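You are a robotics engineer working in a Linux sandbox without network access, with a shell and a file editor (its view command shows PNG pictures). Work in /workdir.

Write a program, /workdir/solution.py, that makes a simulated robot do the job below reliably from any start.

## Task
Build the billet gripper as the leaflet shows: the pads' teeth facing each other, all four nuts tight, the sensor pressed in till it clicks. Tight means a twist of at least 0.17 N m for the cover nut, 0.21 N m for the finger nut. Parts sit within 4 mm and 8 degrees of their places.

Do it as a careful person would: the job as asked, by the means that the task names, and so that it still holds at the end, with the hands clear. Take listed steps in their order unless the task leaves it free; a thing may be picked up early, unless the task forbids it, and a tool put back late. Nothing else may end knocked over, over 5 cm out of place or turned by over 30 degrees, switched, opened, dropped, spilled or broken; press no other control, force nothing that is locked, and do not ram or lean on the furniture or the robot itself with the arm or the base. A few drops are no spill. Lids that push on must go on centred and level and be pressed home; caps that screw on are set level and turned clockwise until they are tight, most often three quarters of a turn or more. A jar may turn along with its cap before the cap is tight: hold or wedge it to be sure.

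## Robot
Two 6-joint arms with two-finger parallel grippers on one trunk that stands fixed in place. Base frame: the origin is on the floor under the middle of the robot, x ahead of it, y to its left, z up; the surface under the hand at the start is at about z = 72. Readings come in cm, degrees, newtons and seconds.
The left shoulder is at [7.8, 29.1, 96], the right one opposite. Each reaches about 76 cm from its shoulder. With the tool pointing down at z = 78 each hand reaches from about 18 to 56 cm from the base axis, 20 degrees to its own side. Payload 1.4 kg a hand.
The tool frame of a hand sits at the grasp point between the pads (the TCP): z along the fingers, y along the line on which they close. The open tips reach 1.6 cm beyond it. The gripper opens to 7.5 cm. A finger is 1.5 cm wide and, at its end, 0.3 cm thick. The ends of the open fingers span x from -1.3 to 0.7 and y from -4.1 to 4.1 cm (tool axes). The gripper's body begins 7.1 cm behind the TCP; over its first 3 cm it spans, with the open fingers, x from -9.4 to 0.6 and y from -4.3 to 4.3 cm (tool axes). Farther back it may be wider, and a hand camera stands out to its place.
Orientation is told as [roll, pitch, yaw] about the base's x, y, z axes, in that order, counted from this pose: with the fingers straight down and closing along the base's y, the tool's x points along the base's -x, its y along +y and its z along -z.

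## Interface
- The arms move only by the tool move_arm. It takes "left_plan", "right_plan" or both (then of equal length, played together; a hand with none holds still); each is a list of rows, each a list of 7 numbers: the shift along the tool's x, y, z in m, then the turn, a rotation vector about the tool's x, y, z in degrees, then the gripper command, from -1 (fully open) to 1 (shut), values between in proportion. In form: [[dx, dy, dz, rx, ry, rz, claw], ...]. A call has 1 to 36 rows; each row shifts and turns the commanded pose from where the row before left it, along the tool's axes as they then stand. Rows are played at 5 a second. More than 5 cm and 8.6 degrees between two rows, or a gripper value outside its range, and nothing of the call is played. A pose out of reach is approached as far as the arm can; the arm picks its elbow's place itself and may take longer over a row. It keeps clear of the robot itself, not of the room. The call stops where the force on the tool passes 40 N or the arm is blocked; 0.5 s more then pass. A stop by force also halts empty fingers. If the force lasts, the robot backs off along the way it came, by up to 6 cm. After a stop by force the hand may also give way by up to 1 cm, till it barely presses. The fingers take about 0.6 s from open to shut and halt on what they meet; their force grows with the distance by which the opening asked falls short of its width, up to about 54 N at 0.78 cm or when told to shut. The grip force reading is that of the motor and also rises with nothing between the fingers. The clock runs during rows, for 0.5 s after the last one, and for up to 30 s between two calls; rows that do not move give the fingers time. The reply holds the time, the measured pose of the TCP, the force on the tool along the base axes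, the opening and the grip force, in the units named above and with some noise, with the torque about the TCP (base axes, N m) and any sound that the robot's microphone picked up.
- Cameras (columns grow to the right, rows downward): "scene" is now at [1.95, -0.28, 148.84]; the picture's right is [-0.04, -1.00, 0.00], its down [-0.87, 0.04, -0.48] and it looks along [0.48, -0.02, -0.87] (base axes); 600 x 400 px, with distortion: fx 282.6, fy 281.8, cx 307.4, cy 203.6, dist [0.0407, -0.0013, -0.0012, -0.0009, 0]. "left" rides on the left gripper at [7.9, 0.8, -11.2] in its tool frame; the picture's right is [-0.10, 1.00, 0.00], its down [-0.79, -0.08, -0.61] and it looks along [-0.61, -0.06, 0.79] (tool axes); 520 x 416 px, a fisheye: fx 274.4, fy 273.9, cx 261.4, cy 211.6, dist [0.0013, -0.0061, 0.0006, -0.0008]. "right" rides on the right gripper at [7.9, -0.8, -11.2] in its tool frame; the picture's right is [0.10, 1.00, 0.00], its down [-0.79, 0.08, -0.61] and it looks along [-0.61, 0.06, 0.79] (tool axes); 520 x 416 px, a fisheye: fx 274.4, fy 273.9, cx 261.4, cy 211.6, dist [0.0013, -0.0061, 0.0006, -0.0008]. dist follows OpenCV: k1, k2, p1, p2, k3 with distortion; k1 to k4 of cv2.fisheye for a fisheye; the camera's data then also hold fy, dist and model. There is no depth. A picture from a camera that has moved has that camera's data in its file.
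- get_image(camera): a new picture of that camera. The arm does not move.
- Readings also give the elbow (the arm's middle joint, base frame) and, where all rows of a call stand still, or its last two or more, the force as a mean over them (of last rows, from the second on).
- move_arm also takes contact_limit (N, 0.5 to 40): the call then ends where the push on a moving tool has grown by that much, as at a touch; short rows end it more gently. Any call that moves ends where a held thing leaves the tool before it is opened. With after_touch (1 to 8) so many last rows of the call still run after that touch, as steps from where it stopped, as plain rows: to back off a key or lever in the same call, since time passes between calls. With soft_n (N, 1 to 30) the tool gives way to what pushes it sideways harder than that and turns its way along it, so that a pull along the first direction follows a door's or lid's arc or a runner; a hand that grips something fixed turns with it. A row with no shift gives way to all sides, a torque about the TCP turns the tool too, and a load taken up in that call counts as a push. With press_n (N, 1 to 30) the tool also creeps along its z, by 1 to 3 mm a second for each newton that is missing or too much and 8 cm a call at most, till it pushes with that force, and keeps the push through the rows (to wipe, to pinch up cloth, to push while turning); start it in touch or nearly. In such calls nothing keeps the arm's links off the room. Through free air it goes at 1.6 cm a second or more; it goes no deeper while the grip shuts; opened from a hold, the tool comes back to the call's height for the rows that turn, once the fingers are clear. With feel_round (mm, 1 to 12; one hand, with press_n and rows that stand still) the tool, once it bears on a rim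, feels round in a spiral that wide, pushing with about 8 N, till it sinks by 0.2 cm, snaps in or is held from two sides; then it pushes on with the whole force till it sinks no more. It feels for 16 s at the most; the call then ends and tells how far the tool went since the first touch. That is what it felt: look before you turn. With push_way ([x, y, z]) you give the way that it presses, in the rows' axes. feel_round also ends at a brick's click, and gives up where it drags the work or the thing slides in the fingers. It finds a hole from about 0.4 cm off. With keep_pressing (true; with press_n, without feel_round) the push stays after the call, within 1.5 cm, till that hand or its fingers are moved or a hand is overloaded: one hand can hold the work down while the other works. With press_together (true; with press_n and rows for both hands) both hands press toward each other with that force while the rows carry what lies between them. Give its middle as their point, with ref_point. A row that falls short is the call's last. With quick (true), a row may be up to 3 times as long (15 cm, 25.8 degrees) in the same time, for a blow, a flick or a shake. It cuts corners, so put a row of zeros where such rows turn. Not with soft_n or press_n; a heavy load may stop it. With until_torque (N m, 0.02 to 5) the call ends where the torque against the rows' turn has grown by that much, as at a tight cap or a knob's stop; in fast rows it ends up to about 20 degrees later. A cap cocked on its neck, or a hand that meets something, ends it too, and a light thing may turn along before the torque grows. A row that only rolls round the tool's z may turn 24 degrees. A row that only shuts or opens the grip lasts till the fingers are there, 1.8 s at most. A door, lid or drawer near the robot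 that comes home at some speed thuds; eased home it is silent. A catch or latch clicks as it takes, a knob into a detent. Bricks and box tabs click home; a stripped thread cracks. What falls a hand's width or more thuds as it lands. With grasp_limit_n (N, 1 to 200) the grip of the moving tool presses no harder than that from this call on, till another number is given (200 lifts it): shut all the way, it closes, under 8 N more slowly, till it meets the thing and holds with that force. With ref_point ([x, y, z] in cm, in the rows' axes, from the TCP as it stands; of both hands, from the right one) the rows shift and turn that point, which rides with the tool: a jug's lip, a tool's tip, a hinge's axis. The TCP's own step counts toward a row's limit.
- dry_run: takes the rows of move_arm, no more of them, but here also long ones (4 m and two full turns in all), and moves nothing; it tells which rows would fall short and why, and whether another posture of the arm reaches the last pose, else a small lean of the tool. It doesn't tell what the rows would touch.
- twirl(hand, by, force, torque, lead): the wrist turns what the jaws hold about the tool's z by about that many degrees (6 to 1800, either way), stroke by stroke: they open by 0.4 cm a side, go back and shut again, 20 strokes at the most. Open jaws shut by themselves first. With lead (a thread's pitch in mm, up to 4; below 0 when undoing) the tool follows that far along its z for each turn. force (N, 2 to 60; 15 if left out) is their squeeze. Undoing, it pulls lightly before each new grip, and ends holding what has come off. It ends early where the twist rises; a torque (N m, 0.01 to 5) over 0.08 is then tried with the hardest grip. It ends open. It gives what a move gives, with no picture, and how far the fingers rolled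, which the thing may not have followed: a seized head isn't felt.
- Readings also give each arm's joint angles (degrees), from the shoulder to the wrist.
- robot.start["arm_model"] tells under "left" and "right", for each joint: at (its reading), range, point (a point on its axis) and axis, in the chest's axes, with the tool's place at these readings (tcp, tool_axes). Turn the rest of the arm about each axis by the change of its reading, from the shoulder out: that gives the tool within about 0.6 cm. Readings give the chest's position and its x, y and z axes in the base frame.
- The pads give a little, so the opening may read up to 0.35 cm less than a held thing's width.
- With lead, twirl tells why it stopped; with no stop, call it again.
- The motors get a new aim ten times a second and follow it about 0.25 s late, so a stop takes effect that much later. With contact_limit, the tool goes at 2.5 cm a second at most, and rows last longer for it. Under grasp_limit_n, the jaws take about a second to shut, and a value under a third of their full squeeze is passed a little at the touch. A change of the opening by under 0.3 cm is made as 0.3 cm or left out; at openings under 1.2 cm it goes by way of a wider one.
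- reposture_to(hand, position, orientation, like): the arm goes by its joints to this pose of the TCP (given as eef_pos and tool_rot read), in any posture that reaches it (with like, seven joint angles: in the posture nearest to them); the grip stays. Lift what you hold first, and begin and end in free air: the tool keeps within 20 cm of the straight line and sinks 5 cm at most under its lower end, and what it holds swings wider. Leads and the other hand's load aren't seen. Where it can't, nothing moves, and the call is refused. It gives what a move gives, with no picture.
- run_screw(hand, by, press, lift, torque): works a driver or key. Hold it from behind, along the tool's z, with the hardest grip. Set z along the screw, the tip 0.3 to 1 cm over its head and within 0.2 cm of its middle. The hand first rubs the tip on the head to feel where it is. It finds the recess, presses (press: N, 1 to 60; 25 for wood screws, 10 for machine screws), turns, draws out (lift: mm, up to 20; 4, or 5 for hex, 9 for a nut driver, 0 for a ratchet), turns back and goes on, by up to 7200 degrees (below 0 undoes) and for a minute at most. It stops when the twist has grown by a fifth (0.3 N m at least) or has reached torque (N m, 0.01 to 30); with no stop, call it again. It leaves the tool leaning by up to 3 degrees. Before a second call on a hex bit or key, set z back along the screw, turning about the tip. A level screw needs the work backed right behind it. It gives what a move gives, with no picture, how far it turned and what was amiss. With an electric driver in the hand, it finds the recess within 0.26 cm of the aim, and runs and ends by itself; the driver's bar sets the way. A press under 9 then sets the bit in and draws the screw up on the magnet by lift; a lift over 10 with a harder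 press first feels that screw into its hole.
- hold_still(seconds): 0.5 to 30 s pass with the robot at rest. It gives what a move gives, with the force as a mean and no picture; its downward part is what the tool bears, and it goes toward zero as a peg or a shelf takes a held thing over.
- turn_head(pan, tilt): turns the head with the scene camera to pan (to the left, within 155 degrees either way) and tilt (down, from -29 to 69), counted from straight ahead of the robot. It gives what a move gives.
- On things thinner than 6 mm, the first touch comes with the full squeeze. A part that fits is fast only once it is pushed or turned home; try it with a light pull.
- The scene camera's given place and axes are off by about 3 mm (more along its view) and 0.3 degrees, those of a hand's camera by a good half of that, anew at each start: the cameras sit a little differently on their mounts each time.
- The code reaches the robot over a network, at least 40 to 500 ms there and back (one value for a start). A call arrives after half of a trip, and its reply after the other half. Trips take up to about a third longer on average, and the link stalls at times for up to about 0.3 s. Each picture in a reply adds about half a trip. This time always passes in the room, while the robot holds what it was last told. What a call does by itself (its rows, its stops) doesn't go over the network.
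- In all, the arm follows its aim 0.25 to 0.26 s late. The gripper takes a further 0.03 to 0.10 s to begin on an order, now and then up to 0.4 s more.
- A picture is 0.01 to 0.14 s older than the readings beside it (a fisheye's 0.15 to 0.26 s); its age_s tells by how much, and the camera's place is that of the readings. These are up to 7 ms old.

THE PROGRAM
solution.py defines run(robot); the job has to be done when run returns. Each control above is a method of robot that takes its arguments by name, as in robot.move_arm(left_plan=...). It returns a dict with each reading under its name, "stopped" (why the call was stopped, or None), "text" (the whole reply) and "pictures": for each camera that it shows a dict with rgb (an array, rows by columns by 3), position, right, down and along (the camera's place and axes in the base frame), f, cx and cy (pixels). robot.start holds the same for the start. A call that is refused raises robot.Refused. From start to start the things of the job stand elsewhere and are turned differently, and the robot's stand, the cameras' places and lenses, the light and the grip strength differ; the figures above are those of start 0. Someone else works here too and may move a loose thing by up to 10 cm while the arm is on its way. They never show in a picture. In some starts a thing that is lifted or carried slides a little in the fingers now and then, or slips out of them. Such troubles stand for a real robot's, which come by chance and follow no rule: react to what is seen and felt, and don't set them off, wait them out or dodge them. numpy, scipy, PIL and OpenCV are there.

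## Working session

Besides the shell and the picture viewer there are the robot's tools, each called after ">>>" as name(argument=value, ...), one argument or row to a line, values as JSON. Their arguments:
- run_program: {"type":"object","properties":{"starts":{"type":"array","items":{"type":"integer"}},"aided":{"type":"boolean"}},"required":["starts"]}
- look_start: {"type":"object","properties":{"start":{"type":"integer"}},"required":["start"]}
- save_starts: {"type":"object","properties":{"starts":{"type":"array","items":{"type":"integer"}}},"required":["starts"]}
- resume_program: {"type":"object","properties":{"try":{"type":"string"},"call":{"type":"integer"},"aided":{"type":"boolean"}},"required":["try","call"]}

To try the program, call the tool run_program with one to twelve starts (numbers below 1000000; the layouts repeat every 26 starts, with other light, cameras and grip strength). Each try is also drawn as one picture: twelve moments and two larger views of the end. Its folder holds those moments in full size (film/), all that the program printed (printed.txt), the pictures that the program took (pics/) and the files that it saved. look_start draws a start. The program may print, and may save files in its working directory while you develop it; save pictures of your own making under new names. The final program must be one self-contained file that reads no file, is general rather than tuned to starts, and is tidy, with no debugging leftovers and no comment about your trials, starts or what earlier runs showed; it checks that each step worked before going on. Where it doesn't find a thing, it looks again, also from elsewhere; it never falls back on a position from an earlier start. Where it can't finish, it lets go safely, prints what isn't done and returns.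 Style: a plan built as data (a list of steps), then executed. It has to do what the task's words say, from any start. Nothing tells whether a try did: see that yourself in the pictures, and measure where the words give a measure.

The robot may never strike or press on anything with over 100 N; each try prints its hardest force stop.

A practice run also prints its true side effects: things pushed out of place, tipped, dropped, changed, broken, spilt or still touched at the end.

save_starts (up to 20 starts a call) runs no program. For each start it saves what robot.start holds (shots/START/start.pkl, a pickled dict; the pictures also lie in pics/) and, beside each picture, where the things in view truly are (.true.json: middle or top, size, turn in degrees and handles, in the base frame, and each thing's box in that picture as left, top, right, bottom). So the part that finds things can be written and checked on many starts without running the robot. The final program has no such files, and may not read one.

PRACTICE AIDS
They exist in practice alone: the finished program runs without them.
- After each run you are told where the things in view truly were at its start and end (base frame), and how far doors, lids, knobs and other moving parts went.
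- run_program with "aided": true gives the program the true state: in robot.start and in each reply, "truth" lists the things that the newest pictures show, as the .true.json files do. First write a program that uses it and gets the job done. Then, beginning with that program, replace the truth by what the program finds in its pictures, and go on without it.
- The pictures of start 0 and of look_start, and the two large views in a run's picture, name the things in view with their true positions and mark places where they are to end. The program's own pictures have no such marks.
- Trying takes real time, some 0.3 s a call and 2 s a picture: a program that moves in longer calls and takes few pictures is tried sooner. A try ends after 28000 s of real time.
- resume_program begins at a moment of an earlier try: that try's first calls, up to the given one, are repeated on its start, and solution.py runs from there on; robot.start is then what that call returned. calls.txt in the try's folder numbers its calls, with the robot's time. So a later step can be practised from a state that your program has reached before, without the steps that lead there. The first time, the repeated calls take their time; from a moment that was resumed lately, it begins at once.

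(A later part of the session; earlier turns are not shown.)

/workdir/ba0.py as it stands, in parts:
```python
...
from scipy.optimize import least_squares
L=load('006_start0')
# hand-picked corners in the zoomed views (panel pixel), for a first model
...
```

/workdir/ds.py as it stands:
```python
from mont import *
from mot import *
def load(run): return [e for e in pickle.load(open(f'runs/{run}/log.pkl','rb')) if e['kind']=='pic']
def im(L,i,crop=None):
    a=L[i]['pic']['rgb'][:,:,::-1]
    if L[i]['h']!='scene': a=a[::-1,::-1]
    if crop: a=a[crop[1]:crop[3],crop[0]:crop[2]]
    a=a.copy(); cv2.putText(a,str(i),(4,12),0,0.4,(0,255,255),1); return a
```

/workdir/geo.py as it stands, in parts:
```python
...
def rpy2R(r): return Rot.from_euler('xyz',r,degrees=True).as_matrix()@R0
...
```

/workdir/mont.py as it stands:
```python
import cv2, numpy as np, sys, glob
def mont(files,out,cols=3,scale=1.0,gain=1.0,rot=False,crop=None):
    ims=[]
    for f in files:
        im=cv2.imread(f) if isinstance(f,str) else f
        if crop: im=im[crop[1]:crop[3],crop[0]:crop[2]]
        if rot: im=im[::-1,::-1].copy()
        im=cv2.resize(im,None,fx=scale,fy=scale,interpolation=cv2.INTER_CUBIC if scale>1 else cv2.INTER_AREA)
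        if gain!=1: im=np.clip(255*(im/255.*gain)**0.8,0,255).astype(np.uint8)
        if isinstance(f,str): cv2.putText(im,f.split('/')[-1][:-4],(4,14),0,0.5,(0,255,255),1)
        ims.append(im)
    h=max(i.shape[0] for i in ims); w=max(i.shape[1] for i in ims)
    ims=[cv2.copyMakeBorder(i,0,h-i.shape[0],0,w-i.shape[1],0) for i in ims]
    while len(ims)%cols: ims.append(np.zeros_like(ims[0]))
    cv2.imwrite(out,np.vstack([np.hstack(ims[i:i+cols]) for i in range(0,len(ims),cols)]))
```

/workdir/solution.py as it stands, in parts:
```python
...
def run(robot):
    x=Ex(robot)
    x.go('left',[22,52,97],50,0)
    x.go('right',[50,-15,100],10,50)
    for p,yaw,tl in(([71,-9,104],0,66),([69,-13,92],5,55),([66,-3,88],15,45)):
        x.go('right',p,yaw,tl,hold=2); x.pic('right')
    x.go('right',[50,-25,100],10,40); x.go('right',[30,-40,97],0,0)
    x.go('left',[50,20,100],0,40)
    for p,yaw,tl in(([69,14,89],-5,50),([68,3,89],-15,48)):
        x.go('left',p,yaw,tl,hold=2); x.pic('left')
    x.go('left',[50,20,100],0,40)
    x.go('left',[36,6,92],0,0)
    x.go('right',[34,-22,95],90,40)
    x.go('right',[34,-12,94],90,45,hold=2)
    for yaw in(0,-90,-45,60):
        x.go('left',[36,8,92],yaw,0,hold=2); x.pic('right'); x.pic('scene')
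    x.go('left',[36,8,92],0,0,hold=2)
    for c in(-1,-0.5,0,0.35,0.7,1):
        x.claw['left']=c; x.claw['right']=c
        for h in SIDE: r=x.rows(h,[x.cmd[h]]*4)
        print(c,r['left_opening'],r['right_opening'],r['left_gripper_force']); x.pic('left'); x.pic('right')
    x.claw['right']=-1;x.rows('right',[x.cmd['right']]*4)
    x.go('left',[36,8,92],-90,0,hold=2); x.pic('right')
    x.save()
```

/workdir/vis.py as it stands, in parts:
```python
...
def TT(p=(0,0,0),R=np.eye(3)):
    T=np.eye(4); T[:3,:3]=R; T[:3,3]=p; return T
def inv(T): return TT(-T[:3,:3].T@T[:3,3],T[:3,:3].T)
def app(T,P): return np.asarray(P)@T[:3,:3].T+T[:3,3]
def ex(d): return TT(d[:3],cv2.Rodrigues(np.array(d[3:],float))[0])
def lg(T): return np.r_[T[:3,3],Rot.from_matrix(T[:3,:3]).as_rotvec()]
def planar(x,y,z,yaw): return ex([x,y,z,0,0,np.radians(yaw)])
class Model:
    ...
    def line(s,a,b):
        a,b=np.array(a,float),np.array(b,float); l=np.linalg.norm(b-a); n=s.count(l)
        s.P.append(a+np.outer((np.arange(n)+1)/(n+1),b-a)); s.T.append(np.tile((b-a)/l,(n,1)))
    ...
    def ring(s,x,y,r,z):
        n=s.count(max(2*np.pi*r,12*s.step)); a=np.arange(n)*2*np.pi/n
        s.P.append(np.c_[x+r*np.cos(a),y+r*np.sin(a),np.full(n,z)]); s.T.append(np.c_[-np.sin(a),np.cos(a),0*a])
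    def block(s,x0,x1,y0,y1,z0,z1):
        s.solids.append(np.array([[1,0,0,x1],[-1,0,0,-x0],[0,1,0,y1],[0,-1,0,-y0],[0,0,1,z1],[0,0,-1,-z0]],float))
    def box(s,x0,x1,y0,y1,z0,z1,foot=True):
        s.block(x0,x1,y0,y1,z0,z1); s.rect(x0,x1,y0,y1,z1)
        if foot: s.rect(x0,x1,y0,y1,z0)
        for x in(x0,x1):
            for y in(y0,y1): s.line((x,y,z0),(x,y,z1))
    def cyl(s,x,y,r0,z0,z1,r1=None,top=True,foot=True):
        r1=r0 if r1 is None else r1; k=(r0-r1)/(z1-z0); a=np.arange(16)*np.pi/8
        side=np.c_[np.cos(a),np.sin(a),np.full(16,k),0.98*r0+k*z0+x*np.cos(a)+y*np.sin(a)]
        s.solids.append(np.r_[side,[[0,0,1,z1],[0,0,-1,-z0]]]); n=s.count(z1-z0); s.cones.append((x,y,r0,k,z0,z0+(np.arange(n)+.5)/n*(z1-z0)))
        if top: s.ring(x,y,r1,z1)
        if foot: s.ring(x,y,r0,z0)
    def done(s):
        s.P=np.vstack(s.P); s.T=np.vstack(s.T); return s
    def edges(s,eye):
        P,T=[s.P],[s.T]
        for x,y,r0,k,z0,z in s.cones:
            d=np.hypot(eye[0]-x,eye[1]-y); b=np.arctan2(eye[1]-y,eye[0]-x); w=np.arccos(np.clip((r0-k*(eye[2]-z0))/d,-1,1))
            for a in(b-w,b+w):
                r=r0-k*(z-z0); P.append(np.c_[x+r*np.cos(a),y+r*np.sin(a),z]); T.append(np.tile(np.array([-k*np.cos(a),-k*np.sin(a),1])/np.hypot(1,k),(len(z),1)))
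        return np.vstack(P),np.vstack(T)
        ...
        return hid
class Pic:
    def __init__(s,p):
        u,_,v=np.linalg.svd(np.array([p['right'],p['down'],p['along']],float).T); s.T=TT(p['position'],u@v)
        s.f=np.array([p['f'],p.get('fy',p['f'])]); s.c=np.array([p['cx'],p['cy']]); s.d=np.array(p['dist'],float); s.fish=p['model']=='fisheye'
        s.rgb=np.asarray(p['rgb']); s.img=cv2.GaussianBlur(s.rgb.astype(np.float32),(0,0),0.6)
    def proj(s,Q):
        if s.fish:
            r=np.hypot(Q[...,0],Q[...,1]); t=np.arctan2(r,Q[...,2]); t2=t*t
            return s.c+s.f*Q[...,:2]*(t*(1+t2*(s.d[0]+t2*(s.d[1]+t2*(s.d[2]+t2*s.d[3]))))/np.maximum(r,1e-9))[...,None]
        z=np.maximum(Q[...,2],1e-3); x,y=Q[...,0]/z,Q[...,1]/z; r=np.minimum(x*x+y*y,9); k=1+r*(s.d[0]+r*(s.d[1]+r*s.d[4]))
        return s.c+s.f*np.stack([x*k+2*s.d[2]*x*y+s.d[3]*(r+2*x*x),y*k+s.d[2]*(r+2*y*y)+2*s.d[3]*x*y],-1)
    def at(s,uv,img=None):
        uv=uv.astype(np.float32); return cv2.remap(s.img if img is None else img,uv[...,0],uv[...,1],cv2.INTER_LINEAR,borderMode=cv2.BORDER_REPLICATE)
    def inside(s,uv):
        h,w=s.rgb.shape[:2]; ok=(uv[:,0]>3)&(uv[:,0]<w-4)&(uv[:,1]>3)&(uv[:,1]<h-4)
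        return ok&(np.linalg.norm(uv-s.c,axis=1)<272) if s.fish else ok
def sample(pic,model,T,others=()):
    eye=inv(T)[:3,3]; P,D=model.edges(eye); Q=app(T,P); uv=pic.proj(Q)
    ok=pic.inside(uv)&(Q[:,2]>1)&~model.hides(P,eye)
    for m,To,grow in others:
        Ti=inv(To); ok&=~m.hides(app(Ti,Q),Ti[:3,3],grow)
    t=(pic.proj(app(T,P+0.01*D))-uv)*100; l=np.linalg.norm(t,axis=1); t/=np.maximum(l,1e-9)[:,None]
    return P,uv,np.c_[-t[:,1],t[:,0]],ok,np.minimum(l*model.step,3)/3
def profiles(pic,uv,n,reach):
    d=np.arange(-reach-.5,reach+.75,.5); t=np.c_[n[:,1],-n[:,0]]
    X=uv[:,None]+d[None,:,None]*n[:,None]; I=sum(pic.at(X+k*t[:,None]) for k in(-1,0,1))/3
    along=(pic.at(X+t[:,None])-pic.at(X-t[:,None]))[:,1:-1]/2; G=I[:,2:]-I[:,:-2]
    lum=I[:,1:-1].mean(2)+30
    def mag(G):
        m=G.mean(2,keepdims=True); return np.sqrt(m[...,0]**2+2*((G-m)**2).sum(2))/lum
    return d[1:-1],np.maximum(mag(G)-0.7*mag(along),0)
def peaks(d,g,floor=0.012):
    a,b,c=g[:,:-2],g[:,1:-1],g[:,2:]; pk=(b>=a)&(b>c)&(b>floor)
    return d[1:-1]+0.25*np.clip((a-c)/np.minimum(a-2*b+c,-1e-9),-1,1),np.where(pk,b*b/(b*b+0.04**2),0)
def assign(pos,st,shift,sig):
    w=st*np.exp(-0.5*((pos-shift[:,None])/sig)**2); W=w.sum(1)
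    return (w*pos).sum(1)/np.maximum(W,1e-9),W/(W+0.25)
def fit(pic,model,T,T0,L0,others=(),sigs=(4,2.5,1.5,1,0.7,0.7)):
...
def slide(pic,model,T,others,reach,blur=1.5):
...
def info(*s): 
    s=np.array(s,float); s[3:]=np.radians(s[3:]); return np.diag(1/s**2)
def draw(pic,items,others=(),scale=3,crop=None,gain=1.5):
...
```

>>> run_program(
  starts=[0],
)

```text
start 0: the program ran to its end; ended at 84 s after 56 calls; force stops 0; side effects: none; picture: runs/007_start0/film.png
truly, at the start (base frame, cm): wedge piston middle [43.3, 30.2, 75.4], turned 148.0 degrees; cover plate middle [57.0, 30.2, 72.5], turned -58.0 degrees; jaw slider middle [47.1, -27.3, 74.8], turned -29.0 degrees; gripper finger middle [39.0, 17.6, 72.8], turned 94.0 degrees; toothed pad middle [33.6, -4.4, 72.8], turned -162.0 degrees; jaw slider middle [72.5, -29.4, 74.8], turned -133.0 degrees; gripper finger middle [40.1, 24.7, 72.8], turned -99.0 degrees; toothed pad middle [56.7, -36.6, 72.8], turned -154.0 degrees; cover nut middle [62.9, -18.6, 72.7], turned 8.0 degrees; finger nut middle [29.8, -33.5, 72.7], turned 145.0 degrees; cover nut middle [34.5, 11.5, 72.7], turned -35.0 degrees; finger nut middle [35.8, -32.0, 72.7], turned 116.0 degrees; jaw sensor middle [28.8, -19.5, 72.8], turned -141.0 degrees; short billet middle [39.8, -57.5, 73.6], turned -87.0 degrees; short billet middle [39.8, -66.0, 73.6], turned -94.0 degrees; short billet middle [52.8, -57.5, 73.6], turned 88.0 degrees
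truly, at the end (base frame, cm): wedge piston middle [43.3, 30.2, 75.4], turned 148.0 degrees; cover plate middle [57.0, 30.2, 72.5], turned -58.0 degrees; jaw slider middle [47.1, -27.3, 74.8], turned -29.0 degrees; gripper finger middle [39.0, 17.6, 72.8], turned 94.0 degrees; toothed pad middle [33.6, -4.4, 72.8], turned -162.0 degrees; jaw slider middle [72.5, -29.4, 74.8], turned -133.0 degrees; gripper finger middle [40.1, 24.7, 72.8], turned -99.0 degrees; toothed pad middle [56.7, -36.6, 72.8], turned -154.0 degrees; cover nut middle [62.9, -18.6, 72.7], turned 8.0 degrees; finger nut middle [29.8, -33.5, 72.7], turned 145.0 degrees; cover nut middle [34.5, 11.5, 72.7], turned -35.0 degrees; finger nut middle [35.8, -32.0, 72.7], turned 116.0 degrees; jaw sensor middle [28.8, -19.5, 72.8], turned -141.0 degrees
UNREACH right [71, -9, 104] 0 66 None
UNREACH right [66, -3, 88] 15 45 [25.62011168 72.9001507  20.85662033 41.73817354 97.48792299  7.55270058]
UNREACH left [68, 3, 89] -15 48 None
-1 7.5 7.5 0.0
-0.5 5.59 5.59 0.1
0 3.81 3.81 0.1
0.35 2.4 2.4 0.0
0.7 1.1 1.1 0.1
1 0.0 0.0 41.3
```

```bash
cd /workdir; cat runs/007_start0/printed.txt;  python3 -c "
from ds import *
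L=load('007_start0'); print(''.join(e['h'][0] for e in L))
mont([im(L,i,(100,110,420,400)) for i in range(5)],'v/a.png',cols=3,scale=1.65)
mont([im(L,i,(60,0,460,380)) for i in (5,7,9,11,13,15,17,19,21,23,24,25)],'v/b.png',cols=4,gain=1.8)
"
```

```text
UNREACH right [71, -9, 104] 0 66 None
UNREACH right [66, -3, 88] 15 45 [25.62011168 72.9001507  20.85662033 41.73817354 97.48792299  7.55270058]
UNREACH left [68, 3, 89] -15 48 None
-1 7.5 7.5 0.0
-0.5 5.59 5.59 0.1
0 3.81 3.81 0.1
0.35 2.4 2.4 0.0
0.7 1.1 1.1 0.1
1 0.0 0.0 41.3
rrrllrsrsrsrslrlrlrlrlrlrr
```

View /workdir/v/a.png

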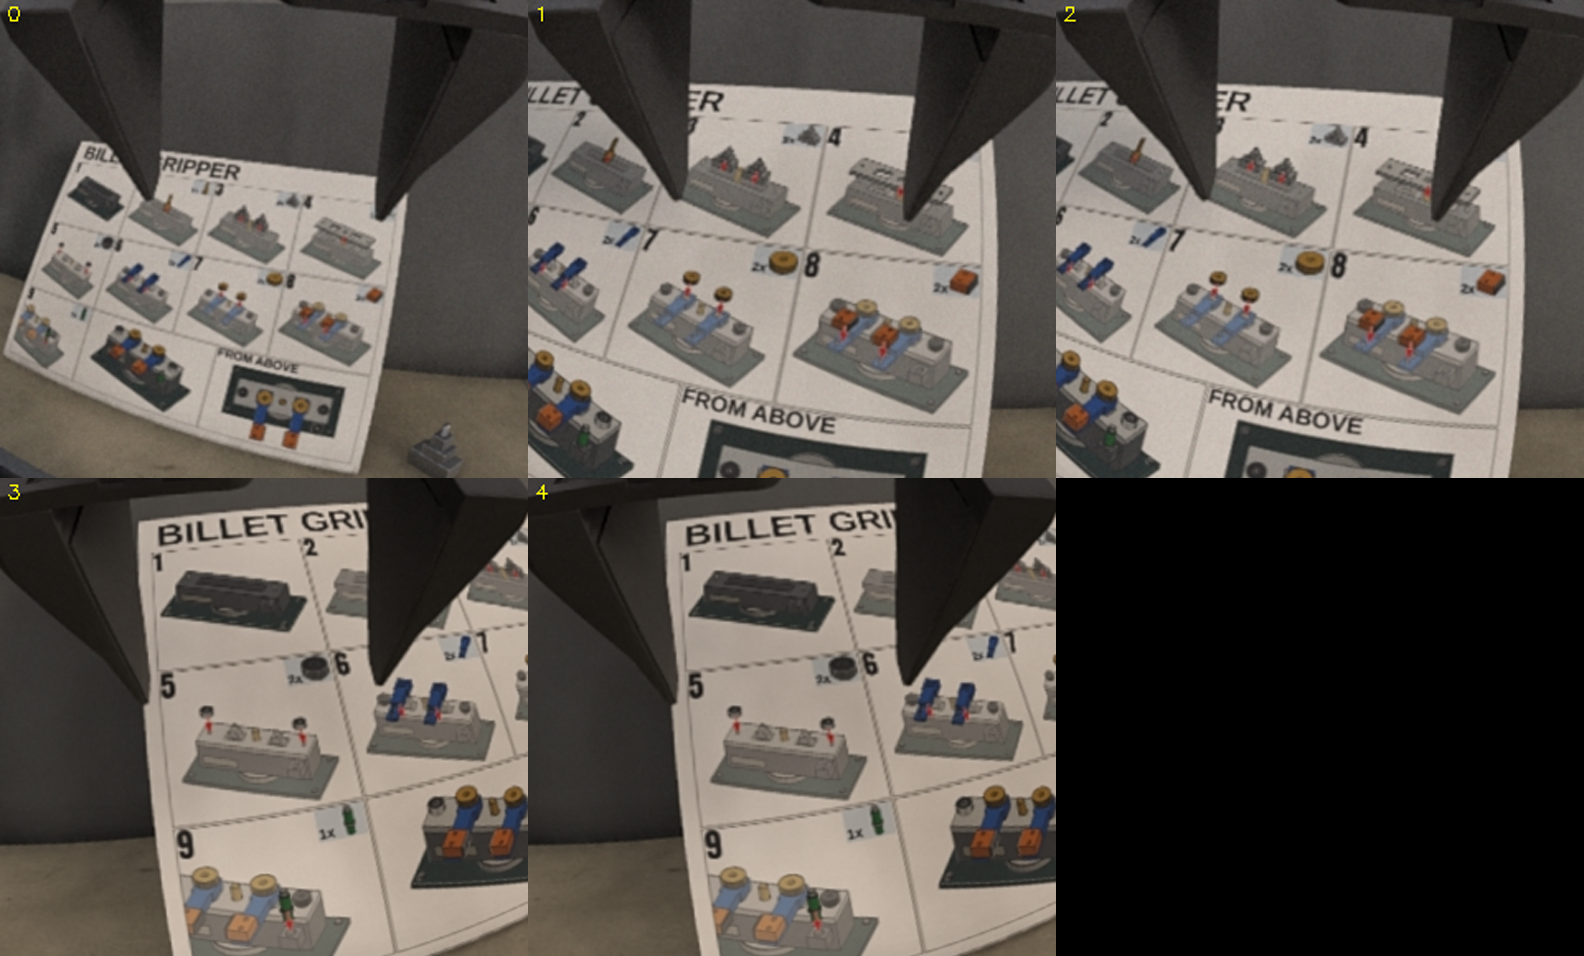

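View /workdir/v/b.png

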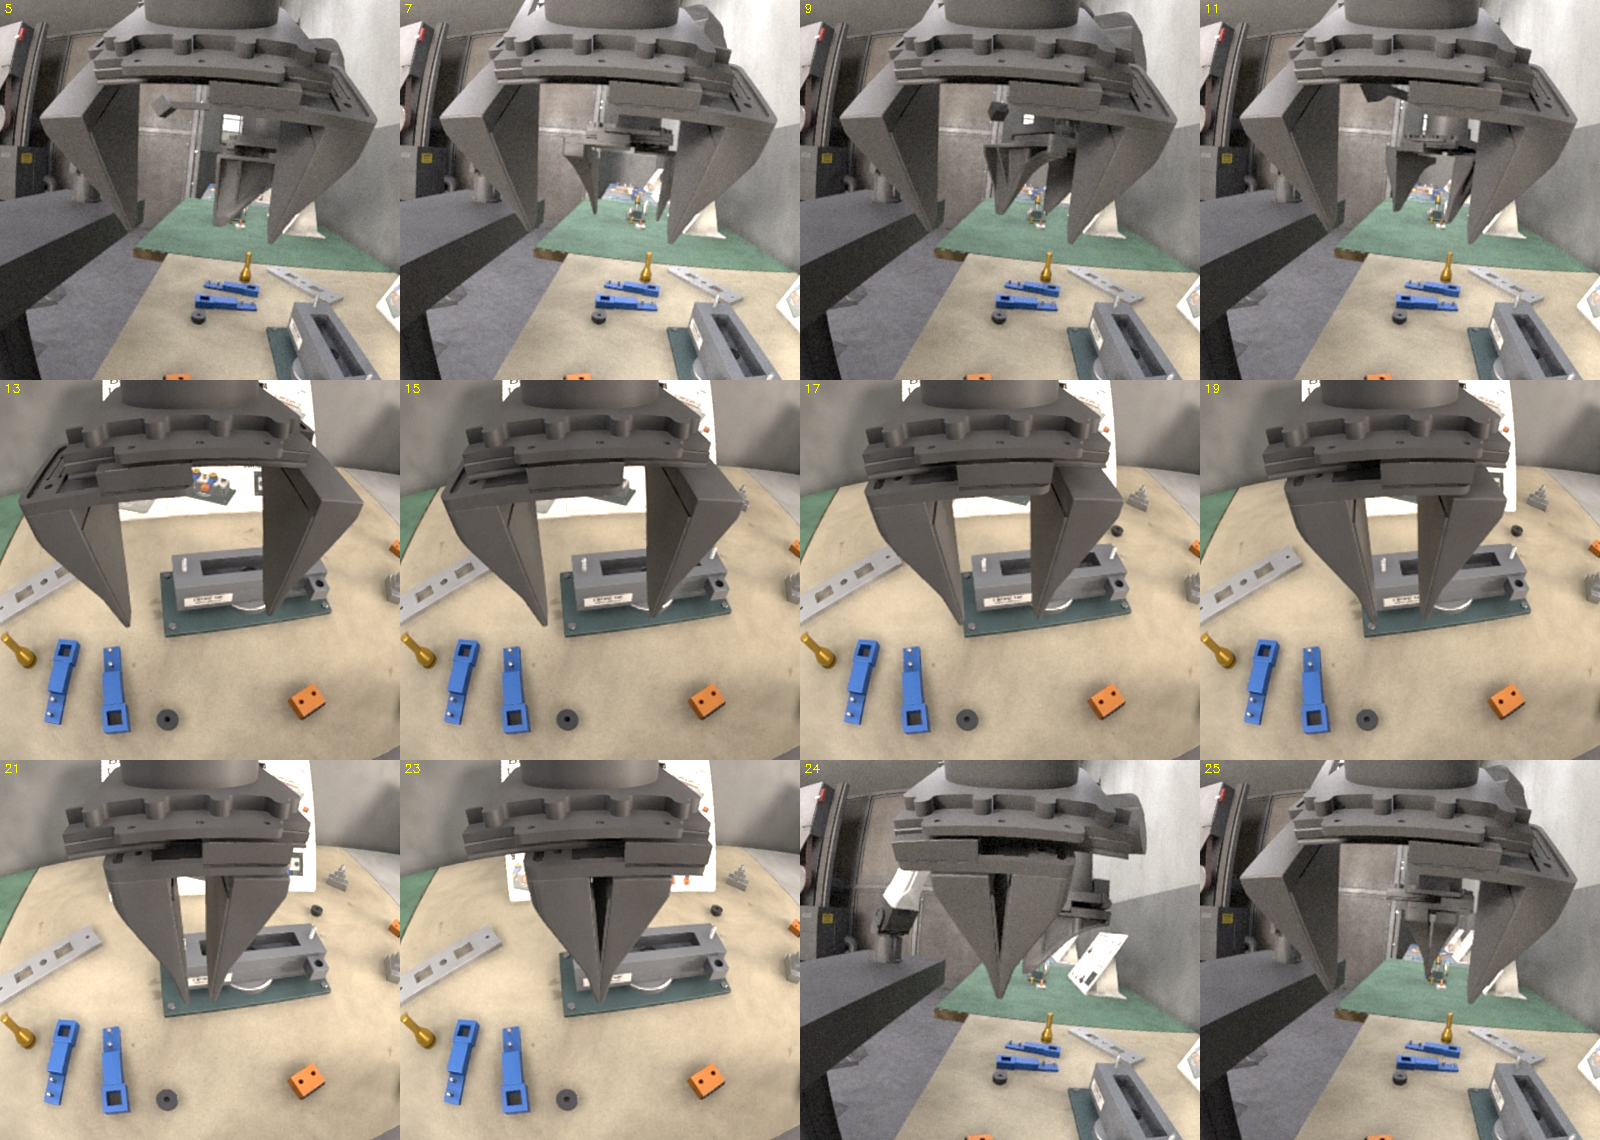

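```bash
cd /workdir; python3 -c "
from ds import *
from vis import *
L=load('007_start0')
def rect(i,h,fn,ar,br,s=36):
    pic=Pic(L[i]['pic']); r=L[i]['r']; T=inv(pic.T)@TT(r[h+'_eef_pos'],rpy2R(r[h+'_tool_rot']))
    B,A=np.meshgrid(np.arange(*br,1/s),np.arange(*ar,1/s),indexing='ij')
    a=pic.at(pic.proj(app(T,np.stack(fn(A,B),-1))),pic.rgb)[:,:,::-1]; a=np.clip(255*(a/255.*3)**0.9,0,255).astype(np.uint8).copy()
    for x in range(*ar): cv2.line(a,((x-ar[0])*s,0),((x-ar[0])*s,8),(0,0,255)); cv2.putText(a,str(x),((x-ar[0])*s,18),0,0.35,(0,0,255))
    for y in range(*br): cv2.putText(a,str(y),(0,(y-br[0])*s+4),0,0.35,(0,0,255))
    for x in range(*ar):
        for y in range(*br): cv2.circle(a,((x-ar[0])*s,(y-br[0])*s),1,(0,255,0),-1)
    return a
mont([rect(5,'left',lambda a,b:(a,a*0-2,b),(-8,12),(-14,4)),rect(25,'left',lambda a,b:(a*0,a,b),(-9,9),(-14,4)),
 rect(13,'left',lambda a,b:(a,a*0+3.75,b),(-8,4),(-9,4),50),rect(13,'left',lambda a,b:(a*0+0.6,a,b),(-7,7),(-9,4),50)],'v/a.png',cols=2)
"

```

```text
(no output)
```

View /workdir/v/a.png

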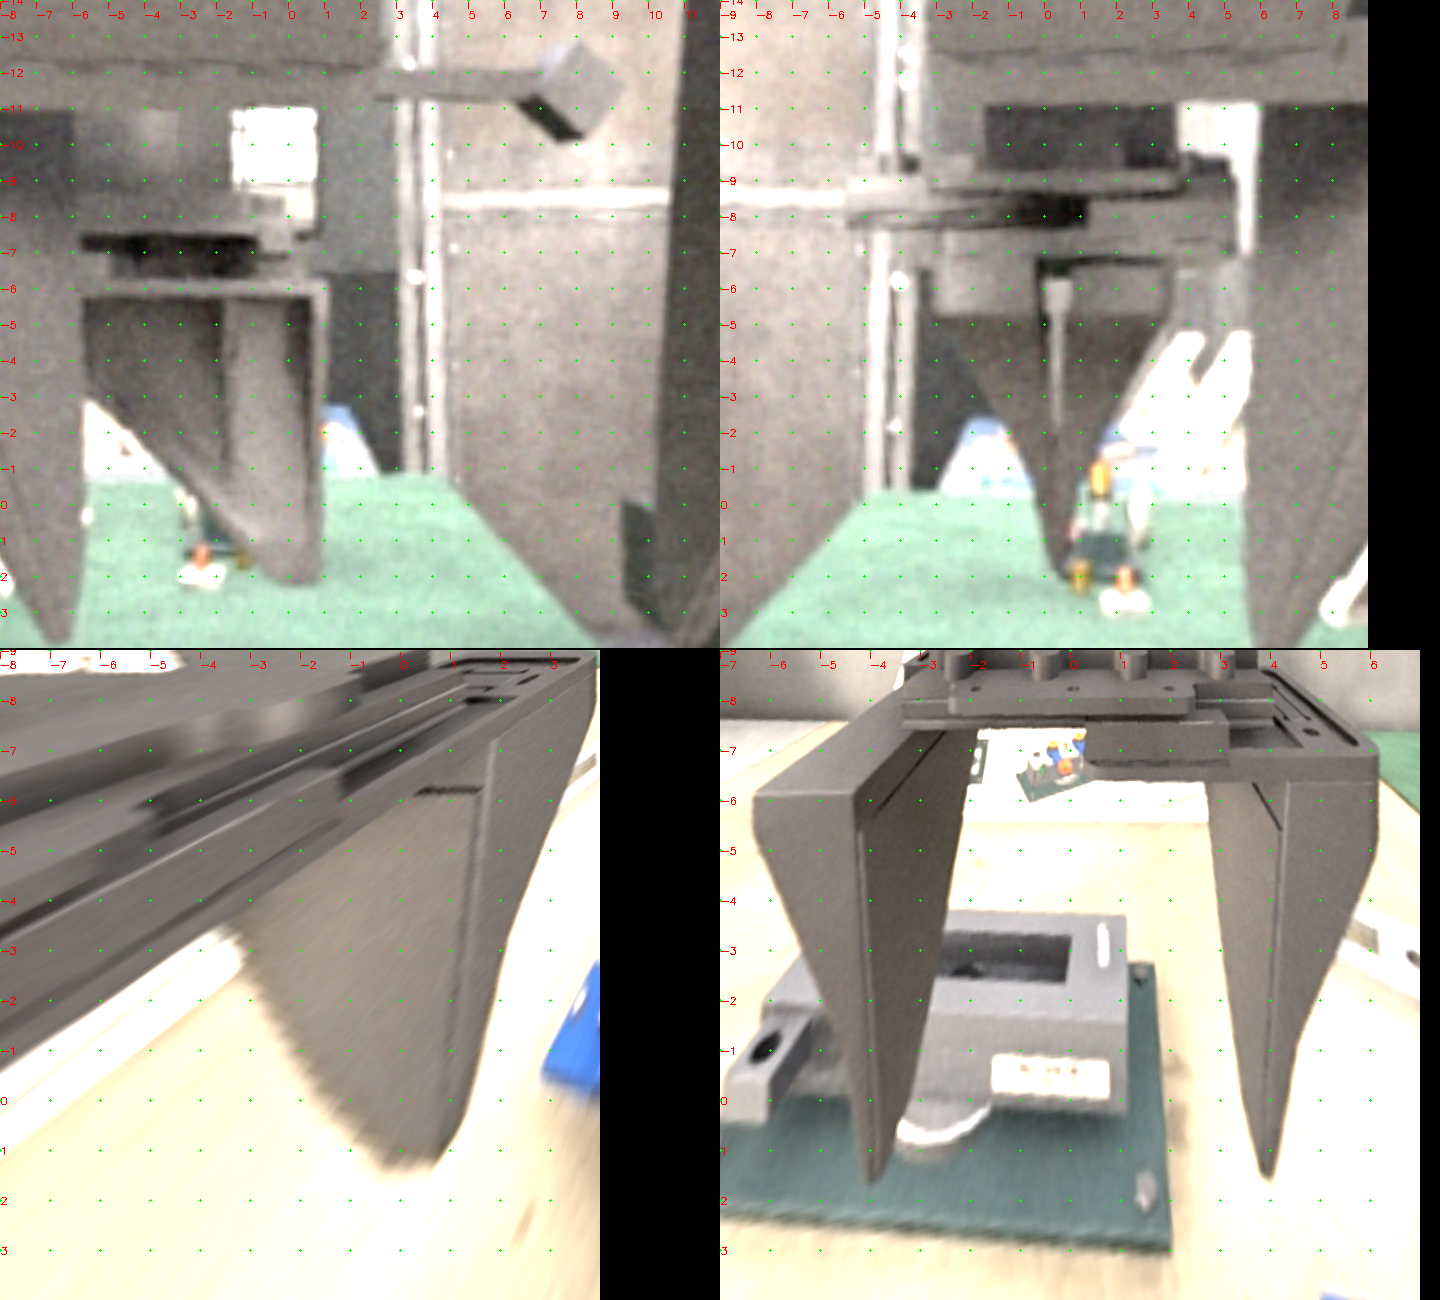

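```bash
cd /workdir; cat > models.py <<'E'
from vis import *
from scipy.spatial import ConvexHull
def hull(m,pts):
    e=np.unique(ConvexHull(pts).equations.round(6),axis=0); m.solids.append(np.c_[e[:,:3],-e[:,3]])
def gripper(opening):
    m=Model()
    for g in(1,-1):
        out=[(0.45,1.6,0.25),(-0.5,1.6,0.25),(0.7,1.0,0.35),(-1.3,0.9,0.35),(0.7,-5.5,2.45),(-8.4,-5.5,2.45),(0.7,-7.2,2.45),(-9,-7.2,2.45)]
        hull(m,[(x,g*(opening/2+t*k),z) for x,z,t in out for k in(0,1)])
    m.block(-9.4,0.7,-5.2,5.2,-20,-6.3)
    return m
def housing(d,c=None):
    m=Model(0.3,c); w,l,h=d['w'],d['l'],d['h']
    m.box(-w,w,-l,l,d['bb'],h); m.rect(-d['sw'],d['sw'],-d['sl'],d['sl'],h)
    m.box(-d['pw'],d['pw'],-d['pl'],d['pl'],0,d['ph'],foot=False)
    m.box(d['kf'],-w,d['kr'],d['kl'],d['kb'],d['kz']); m.ring(d['kx'],d['ky'],d['kh'],d['kz'])
    for g in(1,-1): m.cyl(0,g*d['st'],d['sr'],h,h+d['sh'],foot=False)
    c=[(-w-.02,d['ly0'],d['lz0']),(-w-.02,d['ly1'],d['lz0']),(-w-.02,d['ly1'],d['lz1']),(-w-.02,d['ly0'],d['lz1'])]
    for i in range(4): m.line(c[i],c[i-1])
    return m.done()
DH=dict(w=2.8,l=10.,h=6.42,sw=1.27,sl=6.53,pw=5.44,pl=11.9,ph=0.5,st=8.67,sh=1.92,sr=0.3,kx=-4.13,ky=-8.25,kz=5.86,kf=-5.21,kl=-7.1,kr=-9.44,kb=3.99,kh=0.65,bb=2.0,ly0=3.4,ly1=9.4,lz0=2.4,lz1=4.3)
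E
cat > ba.py <<'E'
from ds import *
from models import *
np.set_printoptions(precision=2,suppress=True,linewidth=170)
def tool(e): h=e['h']; return TT(e['r'][h+'_eef_pos'],rpy2R(e['r'][h+'_tool_rot']))
def occl(e,pic): return [(gripper(e['r'][e['h']+'_opening']),inv(pic.T)@tool(e),0.2)]
def bundle(views,make,d,fixed=(),sigs=(2,1.5,1,1,0.7,0.7,0.7,0.7),prior=None):
    keys=[k for k in d if k not in fixed]; cnt=make(d).made; d=dict(d); d0=dict(d)
    for sig in sigs:
        m=make(d,cnt); ms=[make({**d,k:d[k]+1e-3},cnt) for k in keys]; n=len(keys); D=[]
        for v in views:
            pic,T=v['pic'],v['T']; P,uv,nn,ok,dens=sample(pic,m,T,v['occ']); eye=inv(T)[:3,3]
            Jd=np.stack([((pic.proj(app(T,a.edges(eye)[0]))-uv)*nn).sum(1)*1e3 for a in ms],1)[ok]
            P,uv,nn,dens=P[ok],uv[ok],nn[ok],dens[ok]
            J=np.stack([((pic.proj(app(T@ex(e*1e-4),P))-uv)*nn).sum(1)*1e4 for e in np.eye(6)],1)
            D.append((J,Jd,dens,*peaks(*profiles(pic,uv,nn,np.ceil(2.5*sig+1)))))
        x=np.zeros(n+6*len(views))
        for it in range(4):
            H=np.eye(len(x))*1e-3; b=np.zeros(len(x)); H[:n,:n]+=np.eye(n)*10; b[:n]=10*np.array([d0[k]-d[k] for k in keys])
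            for k,(J,Jd,dens,pos,st) in enumerate(D):
                ix=np.r_[np.arange(n),n+6*k+np.arange(6)]; A=np.c_[Jd,J]; y,w=assign(pos,st,A@x[ix],sig); W=w*dens/sig**2
                H[np.ix_(ix,ix)]+=A.T@(A*W[:,None]); b[ix]+=A.T@(W*y); views[k]['q']=(w*dens).sum()/dens.sum(); views[k]['rms']=np.sqrt((W*(y-A@x[ix])**2).sum()/W.sum())
                if prior is not None:
                    j=ix[n:]; H[np.ix_(j,j)]+=prior; b[j]-=prior@lg(inv(views[k]['T0'])@views[k]['T'])
            x=np.linalg.solve(H,b)
        for i,k in enumerate(keys): d[k]+=x[i]
        for k,v in enumerate(views): v['T']=v['T']@ex(x[n+6*k:n+6*k+6])
    sd=np.sqrt(np.diag(np.linalg.inv(H))[:n])
    print({k:round(float(v),3) for k,v in d.items()}); print(' sd',dict(zip(keys,sd.round(3).tolist())))
    return d
if __name__=='__main__':
    L=load('006_start0'); m=housing(DH); views=[]; H0=planar(51,-1,72,0)
    for i,e in enumerate(L):
        if e['h']=='scene' or 25<i<45 or i>69: continue
        pic=Pic(e['pic']); occ=occl(e,pic); T0=inv(pic.T)@H0
        c=[slide(pic,m,T0@ex([0,0,0,0,0,np.radians(a)]),occ,25) for a in(-4,0,4)]; s,T=max(c,key=lambda a:a[0])
        T,Lm,q,n=fit(pic,m,T,T0,info(2,2,2,5,5,5),occ)
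        views.append(dict(pic=pic,T=T,occ=occ,i=i,e=e)); 
    d=bundle(views,housing,DH,fixed=('l','ph')); m=housing(d)
    print([(v['i'],round(float(v['q']),2),round(float(v['rms']),2)) for v in views])
    mont([draw(v['pic'],[(m,v['T'])],v['occ'],520) for v in views[::5]],'v/a.png')
    pickle.dump([(v['i'],v['T']) for v in views],open('hT.pkl','wb'))
E
time python3 ba.py
```

```text
{'w': 2.825, 'l': 10.0, 'h': 6.6, 'sw': 1.277, 'sl': 6.523, 'pw': 5.582, 'pl': 12.043, 'ph': 0.5, 'st': 8.625, 'sh': 2.076, 'sr': 0.253, 'kx': -4.098, 'ky': -8.215, 'kz': 5.989, 'kf': -5.215, 'kl': -6.997, 'kr': -9.412, 'kb': 4.079, 'kh': 0.592, 'bb': 2.063, 'ly0': 2.96, 'ly1': 9.071, 'lz0': 2.838, 'lz1': 4.639}
 sd {'w': 0.002, 'h': 0.006, 'sw': 0.002, 'sl': 0.004, 'pw': 0.003, 'pl': 0.004, 'st': 0.004, 'sh': 0.006, 'sr': 0.002, 'kx': 0.006, 'ky': 0.006, 'kz': 0.008, 'kf': 0.005, 'kl': 0.004, 'kr': 0.005, 'kb': 0.011, 'kh': 0.003, 'bb': 0.006, 'ly0': 0.008, 'ly1': 0.009, 'lz0': 0.008, 'lz1': 0.008}
[(1, 0.72, 0.32), (2, 0.71, 0.32), (3, 0.72, 0.35), (5, 0.73, 0.32), (6, 0.71, 0.27), (7, 0.74, 0.24), (8, 0.71, 0.26), (9, 0.72, 0.43), (10, 0.74, 0.38), (12, 0.72, 0.24), (13, 0.72, 0.31), (14, 0.67, 0.48), (15, 0.73, 0.26), (16, 0.72, 0.31), (17, 0.71, 0.34), (19, 0.72, 0.3), (20, 0.73, 0.25), (21, 0.72, 0.34), (22, 0.72, 0.44), (23, 0.7, 0.44), (24, 0.74, 0.3), (25, 0.7, 0.35), (45, 0.72, 0.26), (46, 0.68, 0.37), (47, 0.68, 0.37), (49, 0.72, 0.3), (50, 0.68, 0.48), (51, 0.72, 0.27), (52, 0.69, 0.32), (53, 0.73, 0.3), (54, 0.68, 0.5), (56, 0.72, 0.33), (57, 0.68, 0.39), (58, 0.68, 0.37), (59, 0.7, 0.38), (60, 0.73, 0.39), (61, 0.71, 0.32), (63, 0.69, 0.41), (64, 0.71, 0.28), (65, 0.72, 0.29), (66, 0.71, 0.31), (67, 0.7, 0.36), (68, 0.68, 0.43), (69, 0.68, 0.38)]
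real	0m8.032s
user	0m7.905s
sys	0m0.388s
```

View /workdir/v/a.png

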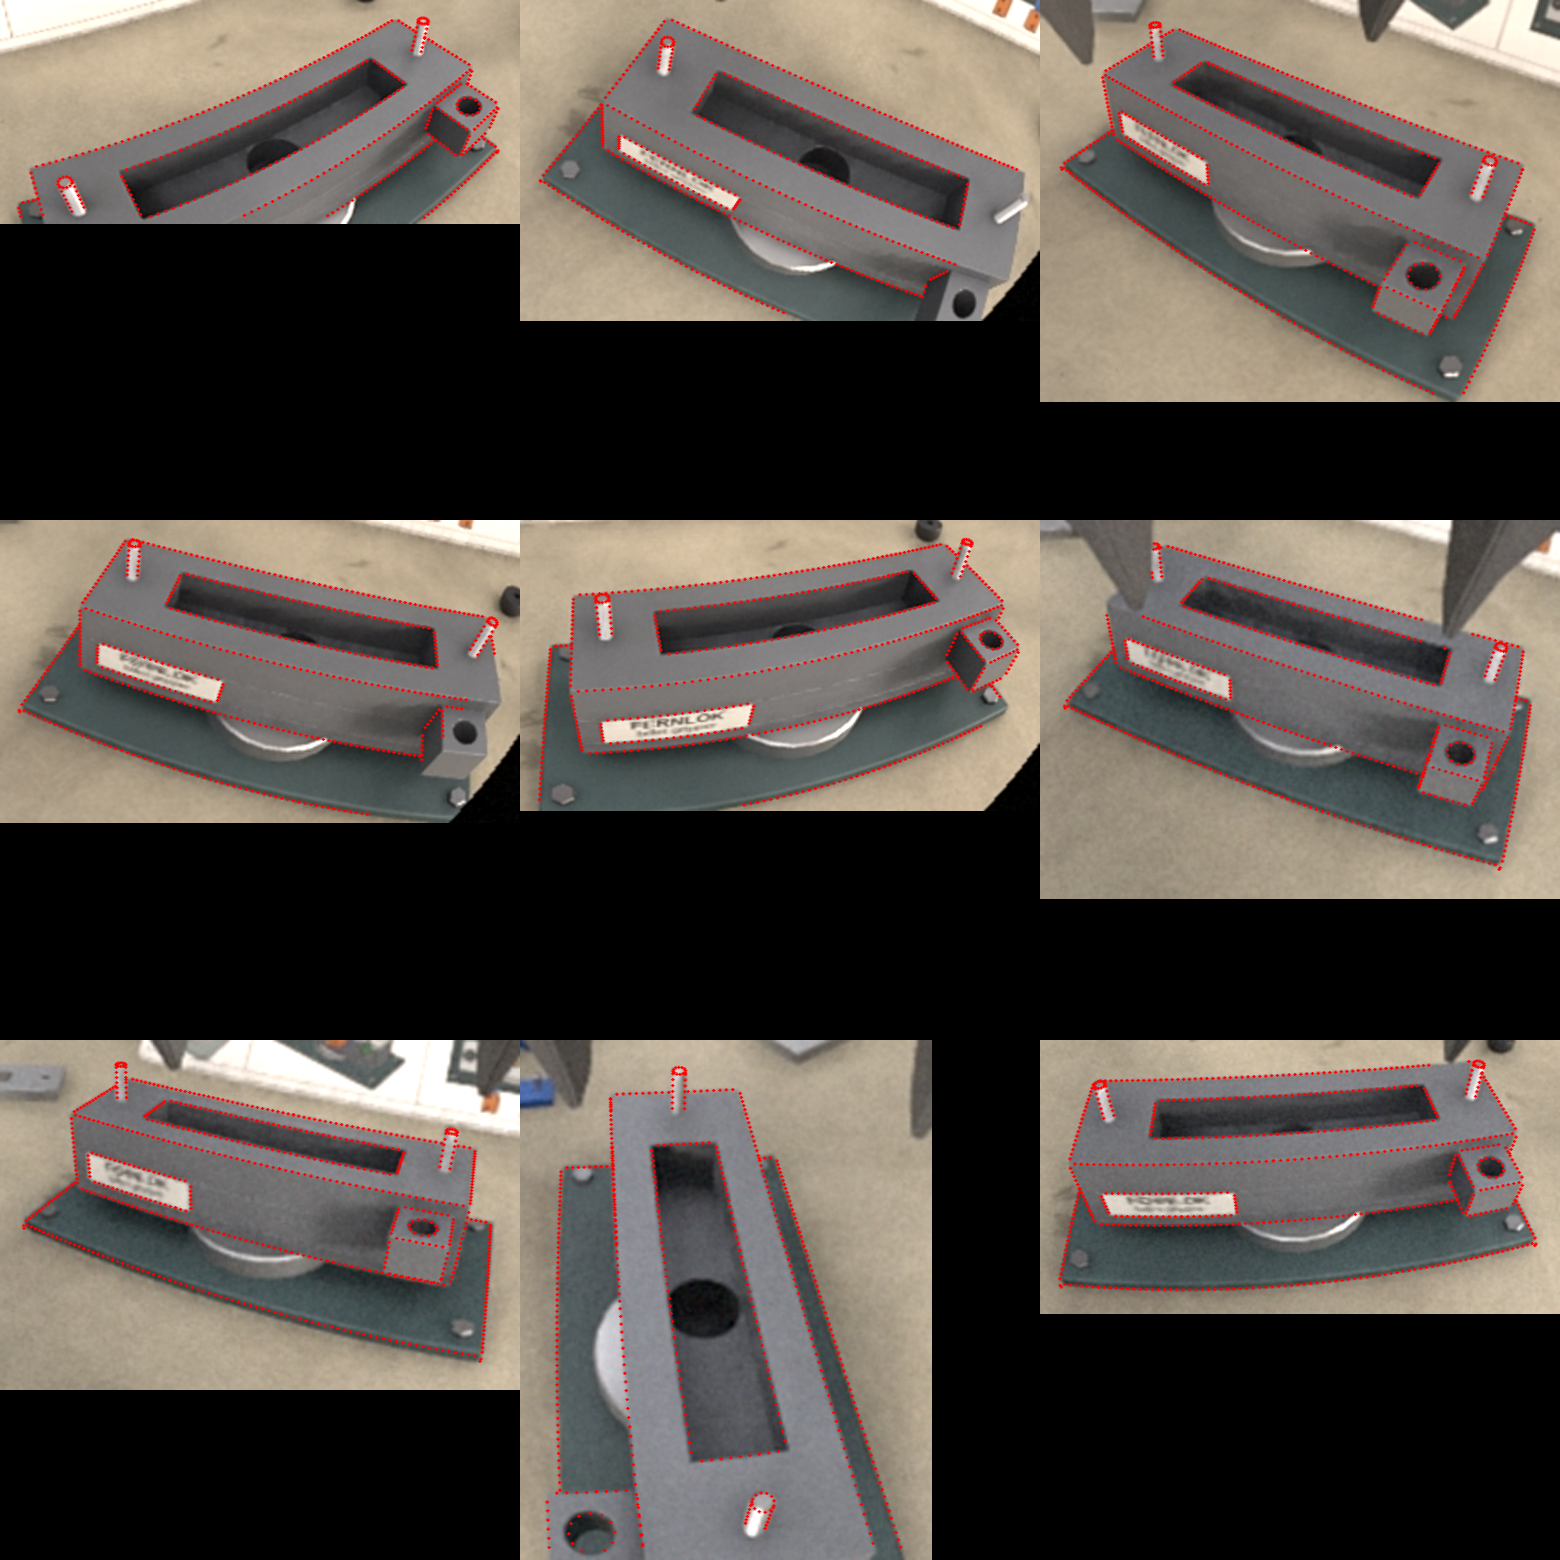

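```bash
cd /workdir; python3 - <<'E'
s=open('vis.py').read()
s=s.replace("lum=I[:,1:-1].mean(2)+30","lum=cv2.blur(I.mean(2),(13,1))[:,1:-1]+30")
s=s.replace("cv2.GaussianBlur(s.rgb.astype(np.float32),(0,0),0.6)","cv2.GaussianBlur(128*(s.rgb.astype(np.float32)/128)**GAM[0],(0,0),0.6)").replace("class Pic:","GAM=[1.0]\nclass Pic:")
open('vis.py','w').write(s)
s=open('models.py').read()
s=s.replace("0,d['ph'],foot=False)","0,d['ph'])")
open('models.py','w').write(s)
E
cat > t1.py <<'E'
from ba import *
import vis
L=load('006_start0'); TT_=pickle.load(open('hT.pkl','rb'))
DH.update({'w': 2.825, 'l': 10.0, 'h': 6.6, 'sw': 1.277, 'sl': 6.523, 'pw': 5.5, 'pl': 12.0, 'ph': 0.6, 'st': 8.625, 'sh': 2.076, 'sr': 0.253, 'kx': -4.098, 'ky': -8.215, 'kz': 5.989, 'kf': -5.215, 'kl': -6.997, 'kr': -9.412, 'kb': 4.079, 'kh': 0.592, 'bb': 2.063, 'ly0': 2.96, 'ly1': 9.071, 'lz0': 2.838, 'lz1': 4.639})
for k in 'h kz kb bb lz0 lz1'.split(): DH[k]+=0.15
for g in(1.0,1.5,2.2):
    vis.GAM[0]=g; views=[]
    for i,T in TT_:
        pic=Pic(L[i]['pic']); views.append(dict(pic=pic,T=T@ex([0,0,-.15,0,0,0]),occ=occl(L[i],pic),i=i))
    d=bundle(views,housing,DH,fixed=('l',)); print(g,np.mean([v['rms'] for v in views]))
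    pickle.dump([(v['i'],v['T']) for v in views],open(f'hT{g}.pkl','wb'))
E
python3 t1.py | grep -v sd
```

```text
{'w': 2.822, 'l': 10.0, 'h': 6.177, 'sw': 1.288, 'sl': 6.536, 'pw': 5.595, 'pl': 12.082, 'ph': 0.001, 'st': 8.619, 'sh': 2.084, 'sr': 0.24, 'kx': -4.101, 'ky': -8.21, 'kz': 5.572, 'kf': -5.212, 'kl': -6.999, 'kr': -9.407, 'kb': 3.658, 'kh': 0.611, 'bb': 1.643, 'ly0': 2.977, 'ly1': 9.049, 'lz0': 2.439, 'lz1': 4.192}
1.0 0.31225544897250934
{'w': 2.815, 'l': 10.0, 'h': 6.406, 'sw': 1.295, 'sl': 6.552, 'pw': 5.507, 'pl': 12.007, 'ph': 0.489, 'st': 8.625, 'sh': 2.083, 'sr': 0.232, 'kx': -4.092, 'ky': -8.227, 'kz': 5.793, 'kf': -5.193, 'kl': -7.024, 'kr': -9.417, 'kb': 3.872, 'kh': 0.624, 'bb': 1.862, 'ly0': 2.982, 'ly1': 9.056, 'lz0': 2.661, 'lz1': 4.401}
1.5 0.313418386902831
{'w': 2.822, 'l': 10.0, 'h': 6.183, 'sw': 1.309, 'sl': 6.56, 'pw': 5.617, 'pl': 12.105, 'ph': 0.001, 'st': 8.617, 'sh': 2.1, 'sr': 0.222, 'kx': -4.109, 'ky': -8.209, 'kz': 5.58, 'kf': -5.207, 'kl': -7.01, 'kr': -9.4, 'kb': 3.656, 'kh': 0.642, 'bb': 1.666, 'ly0': 2.993, 'ly1': 9.034, 'lz0': 2.47, 'lz1': 4.18}
2.2 0.30572180893887196
```

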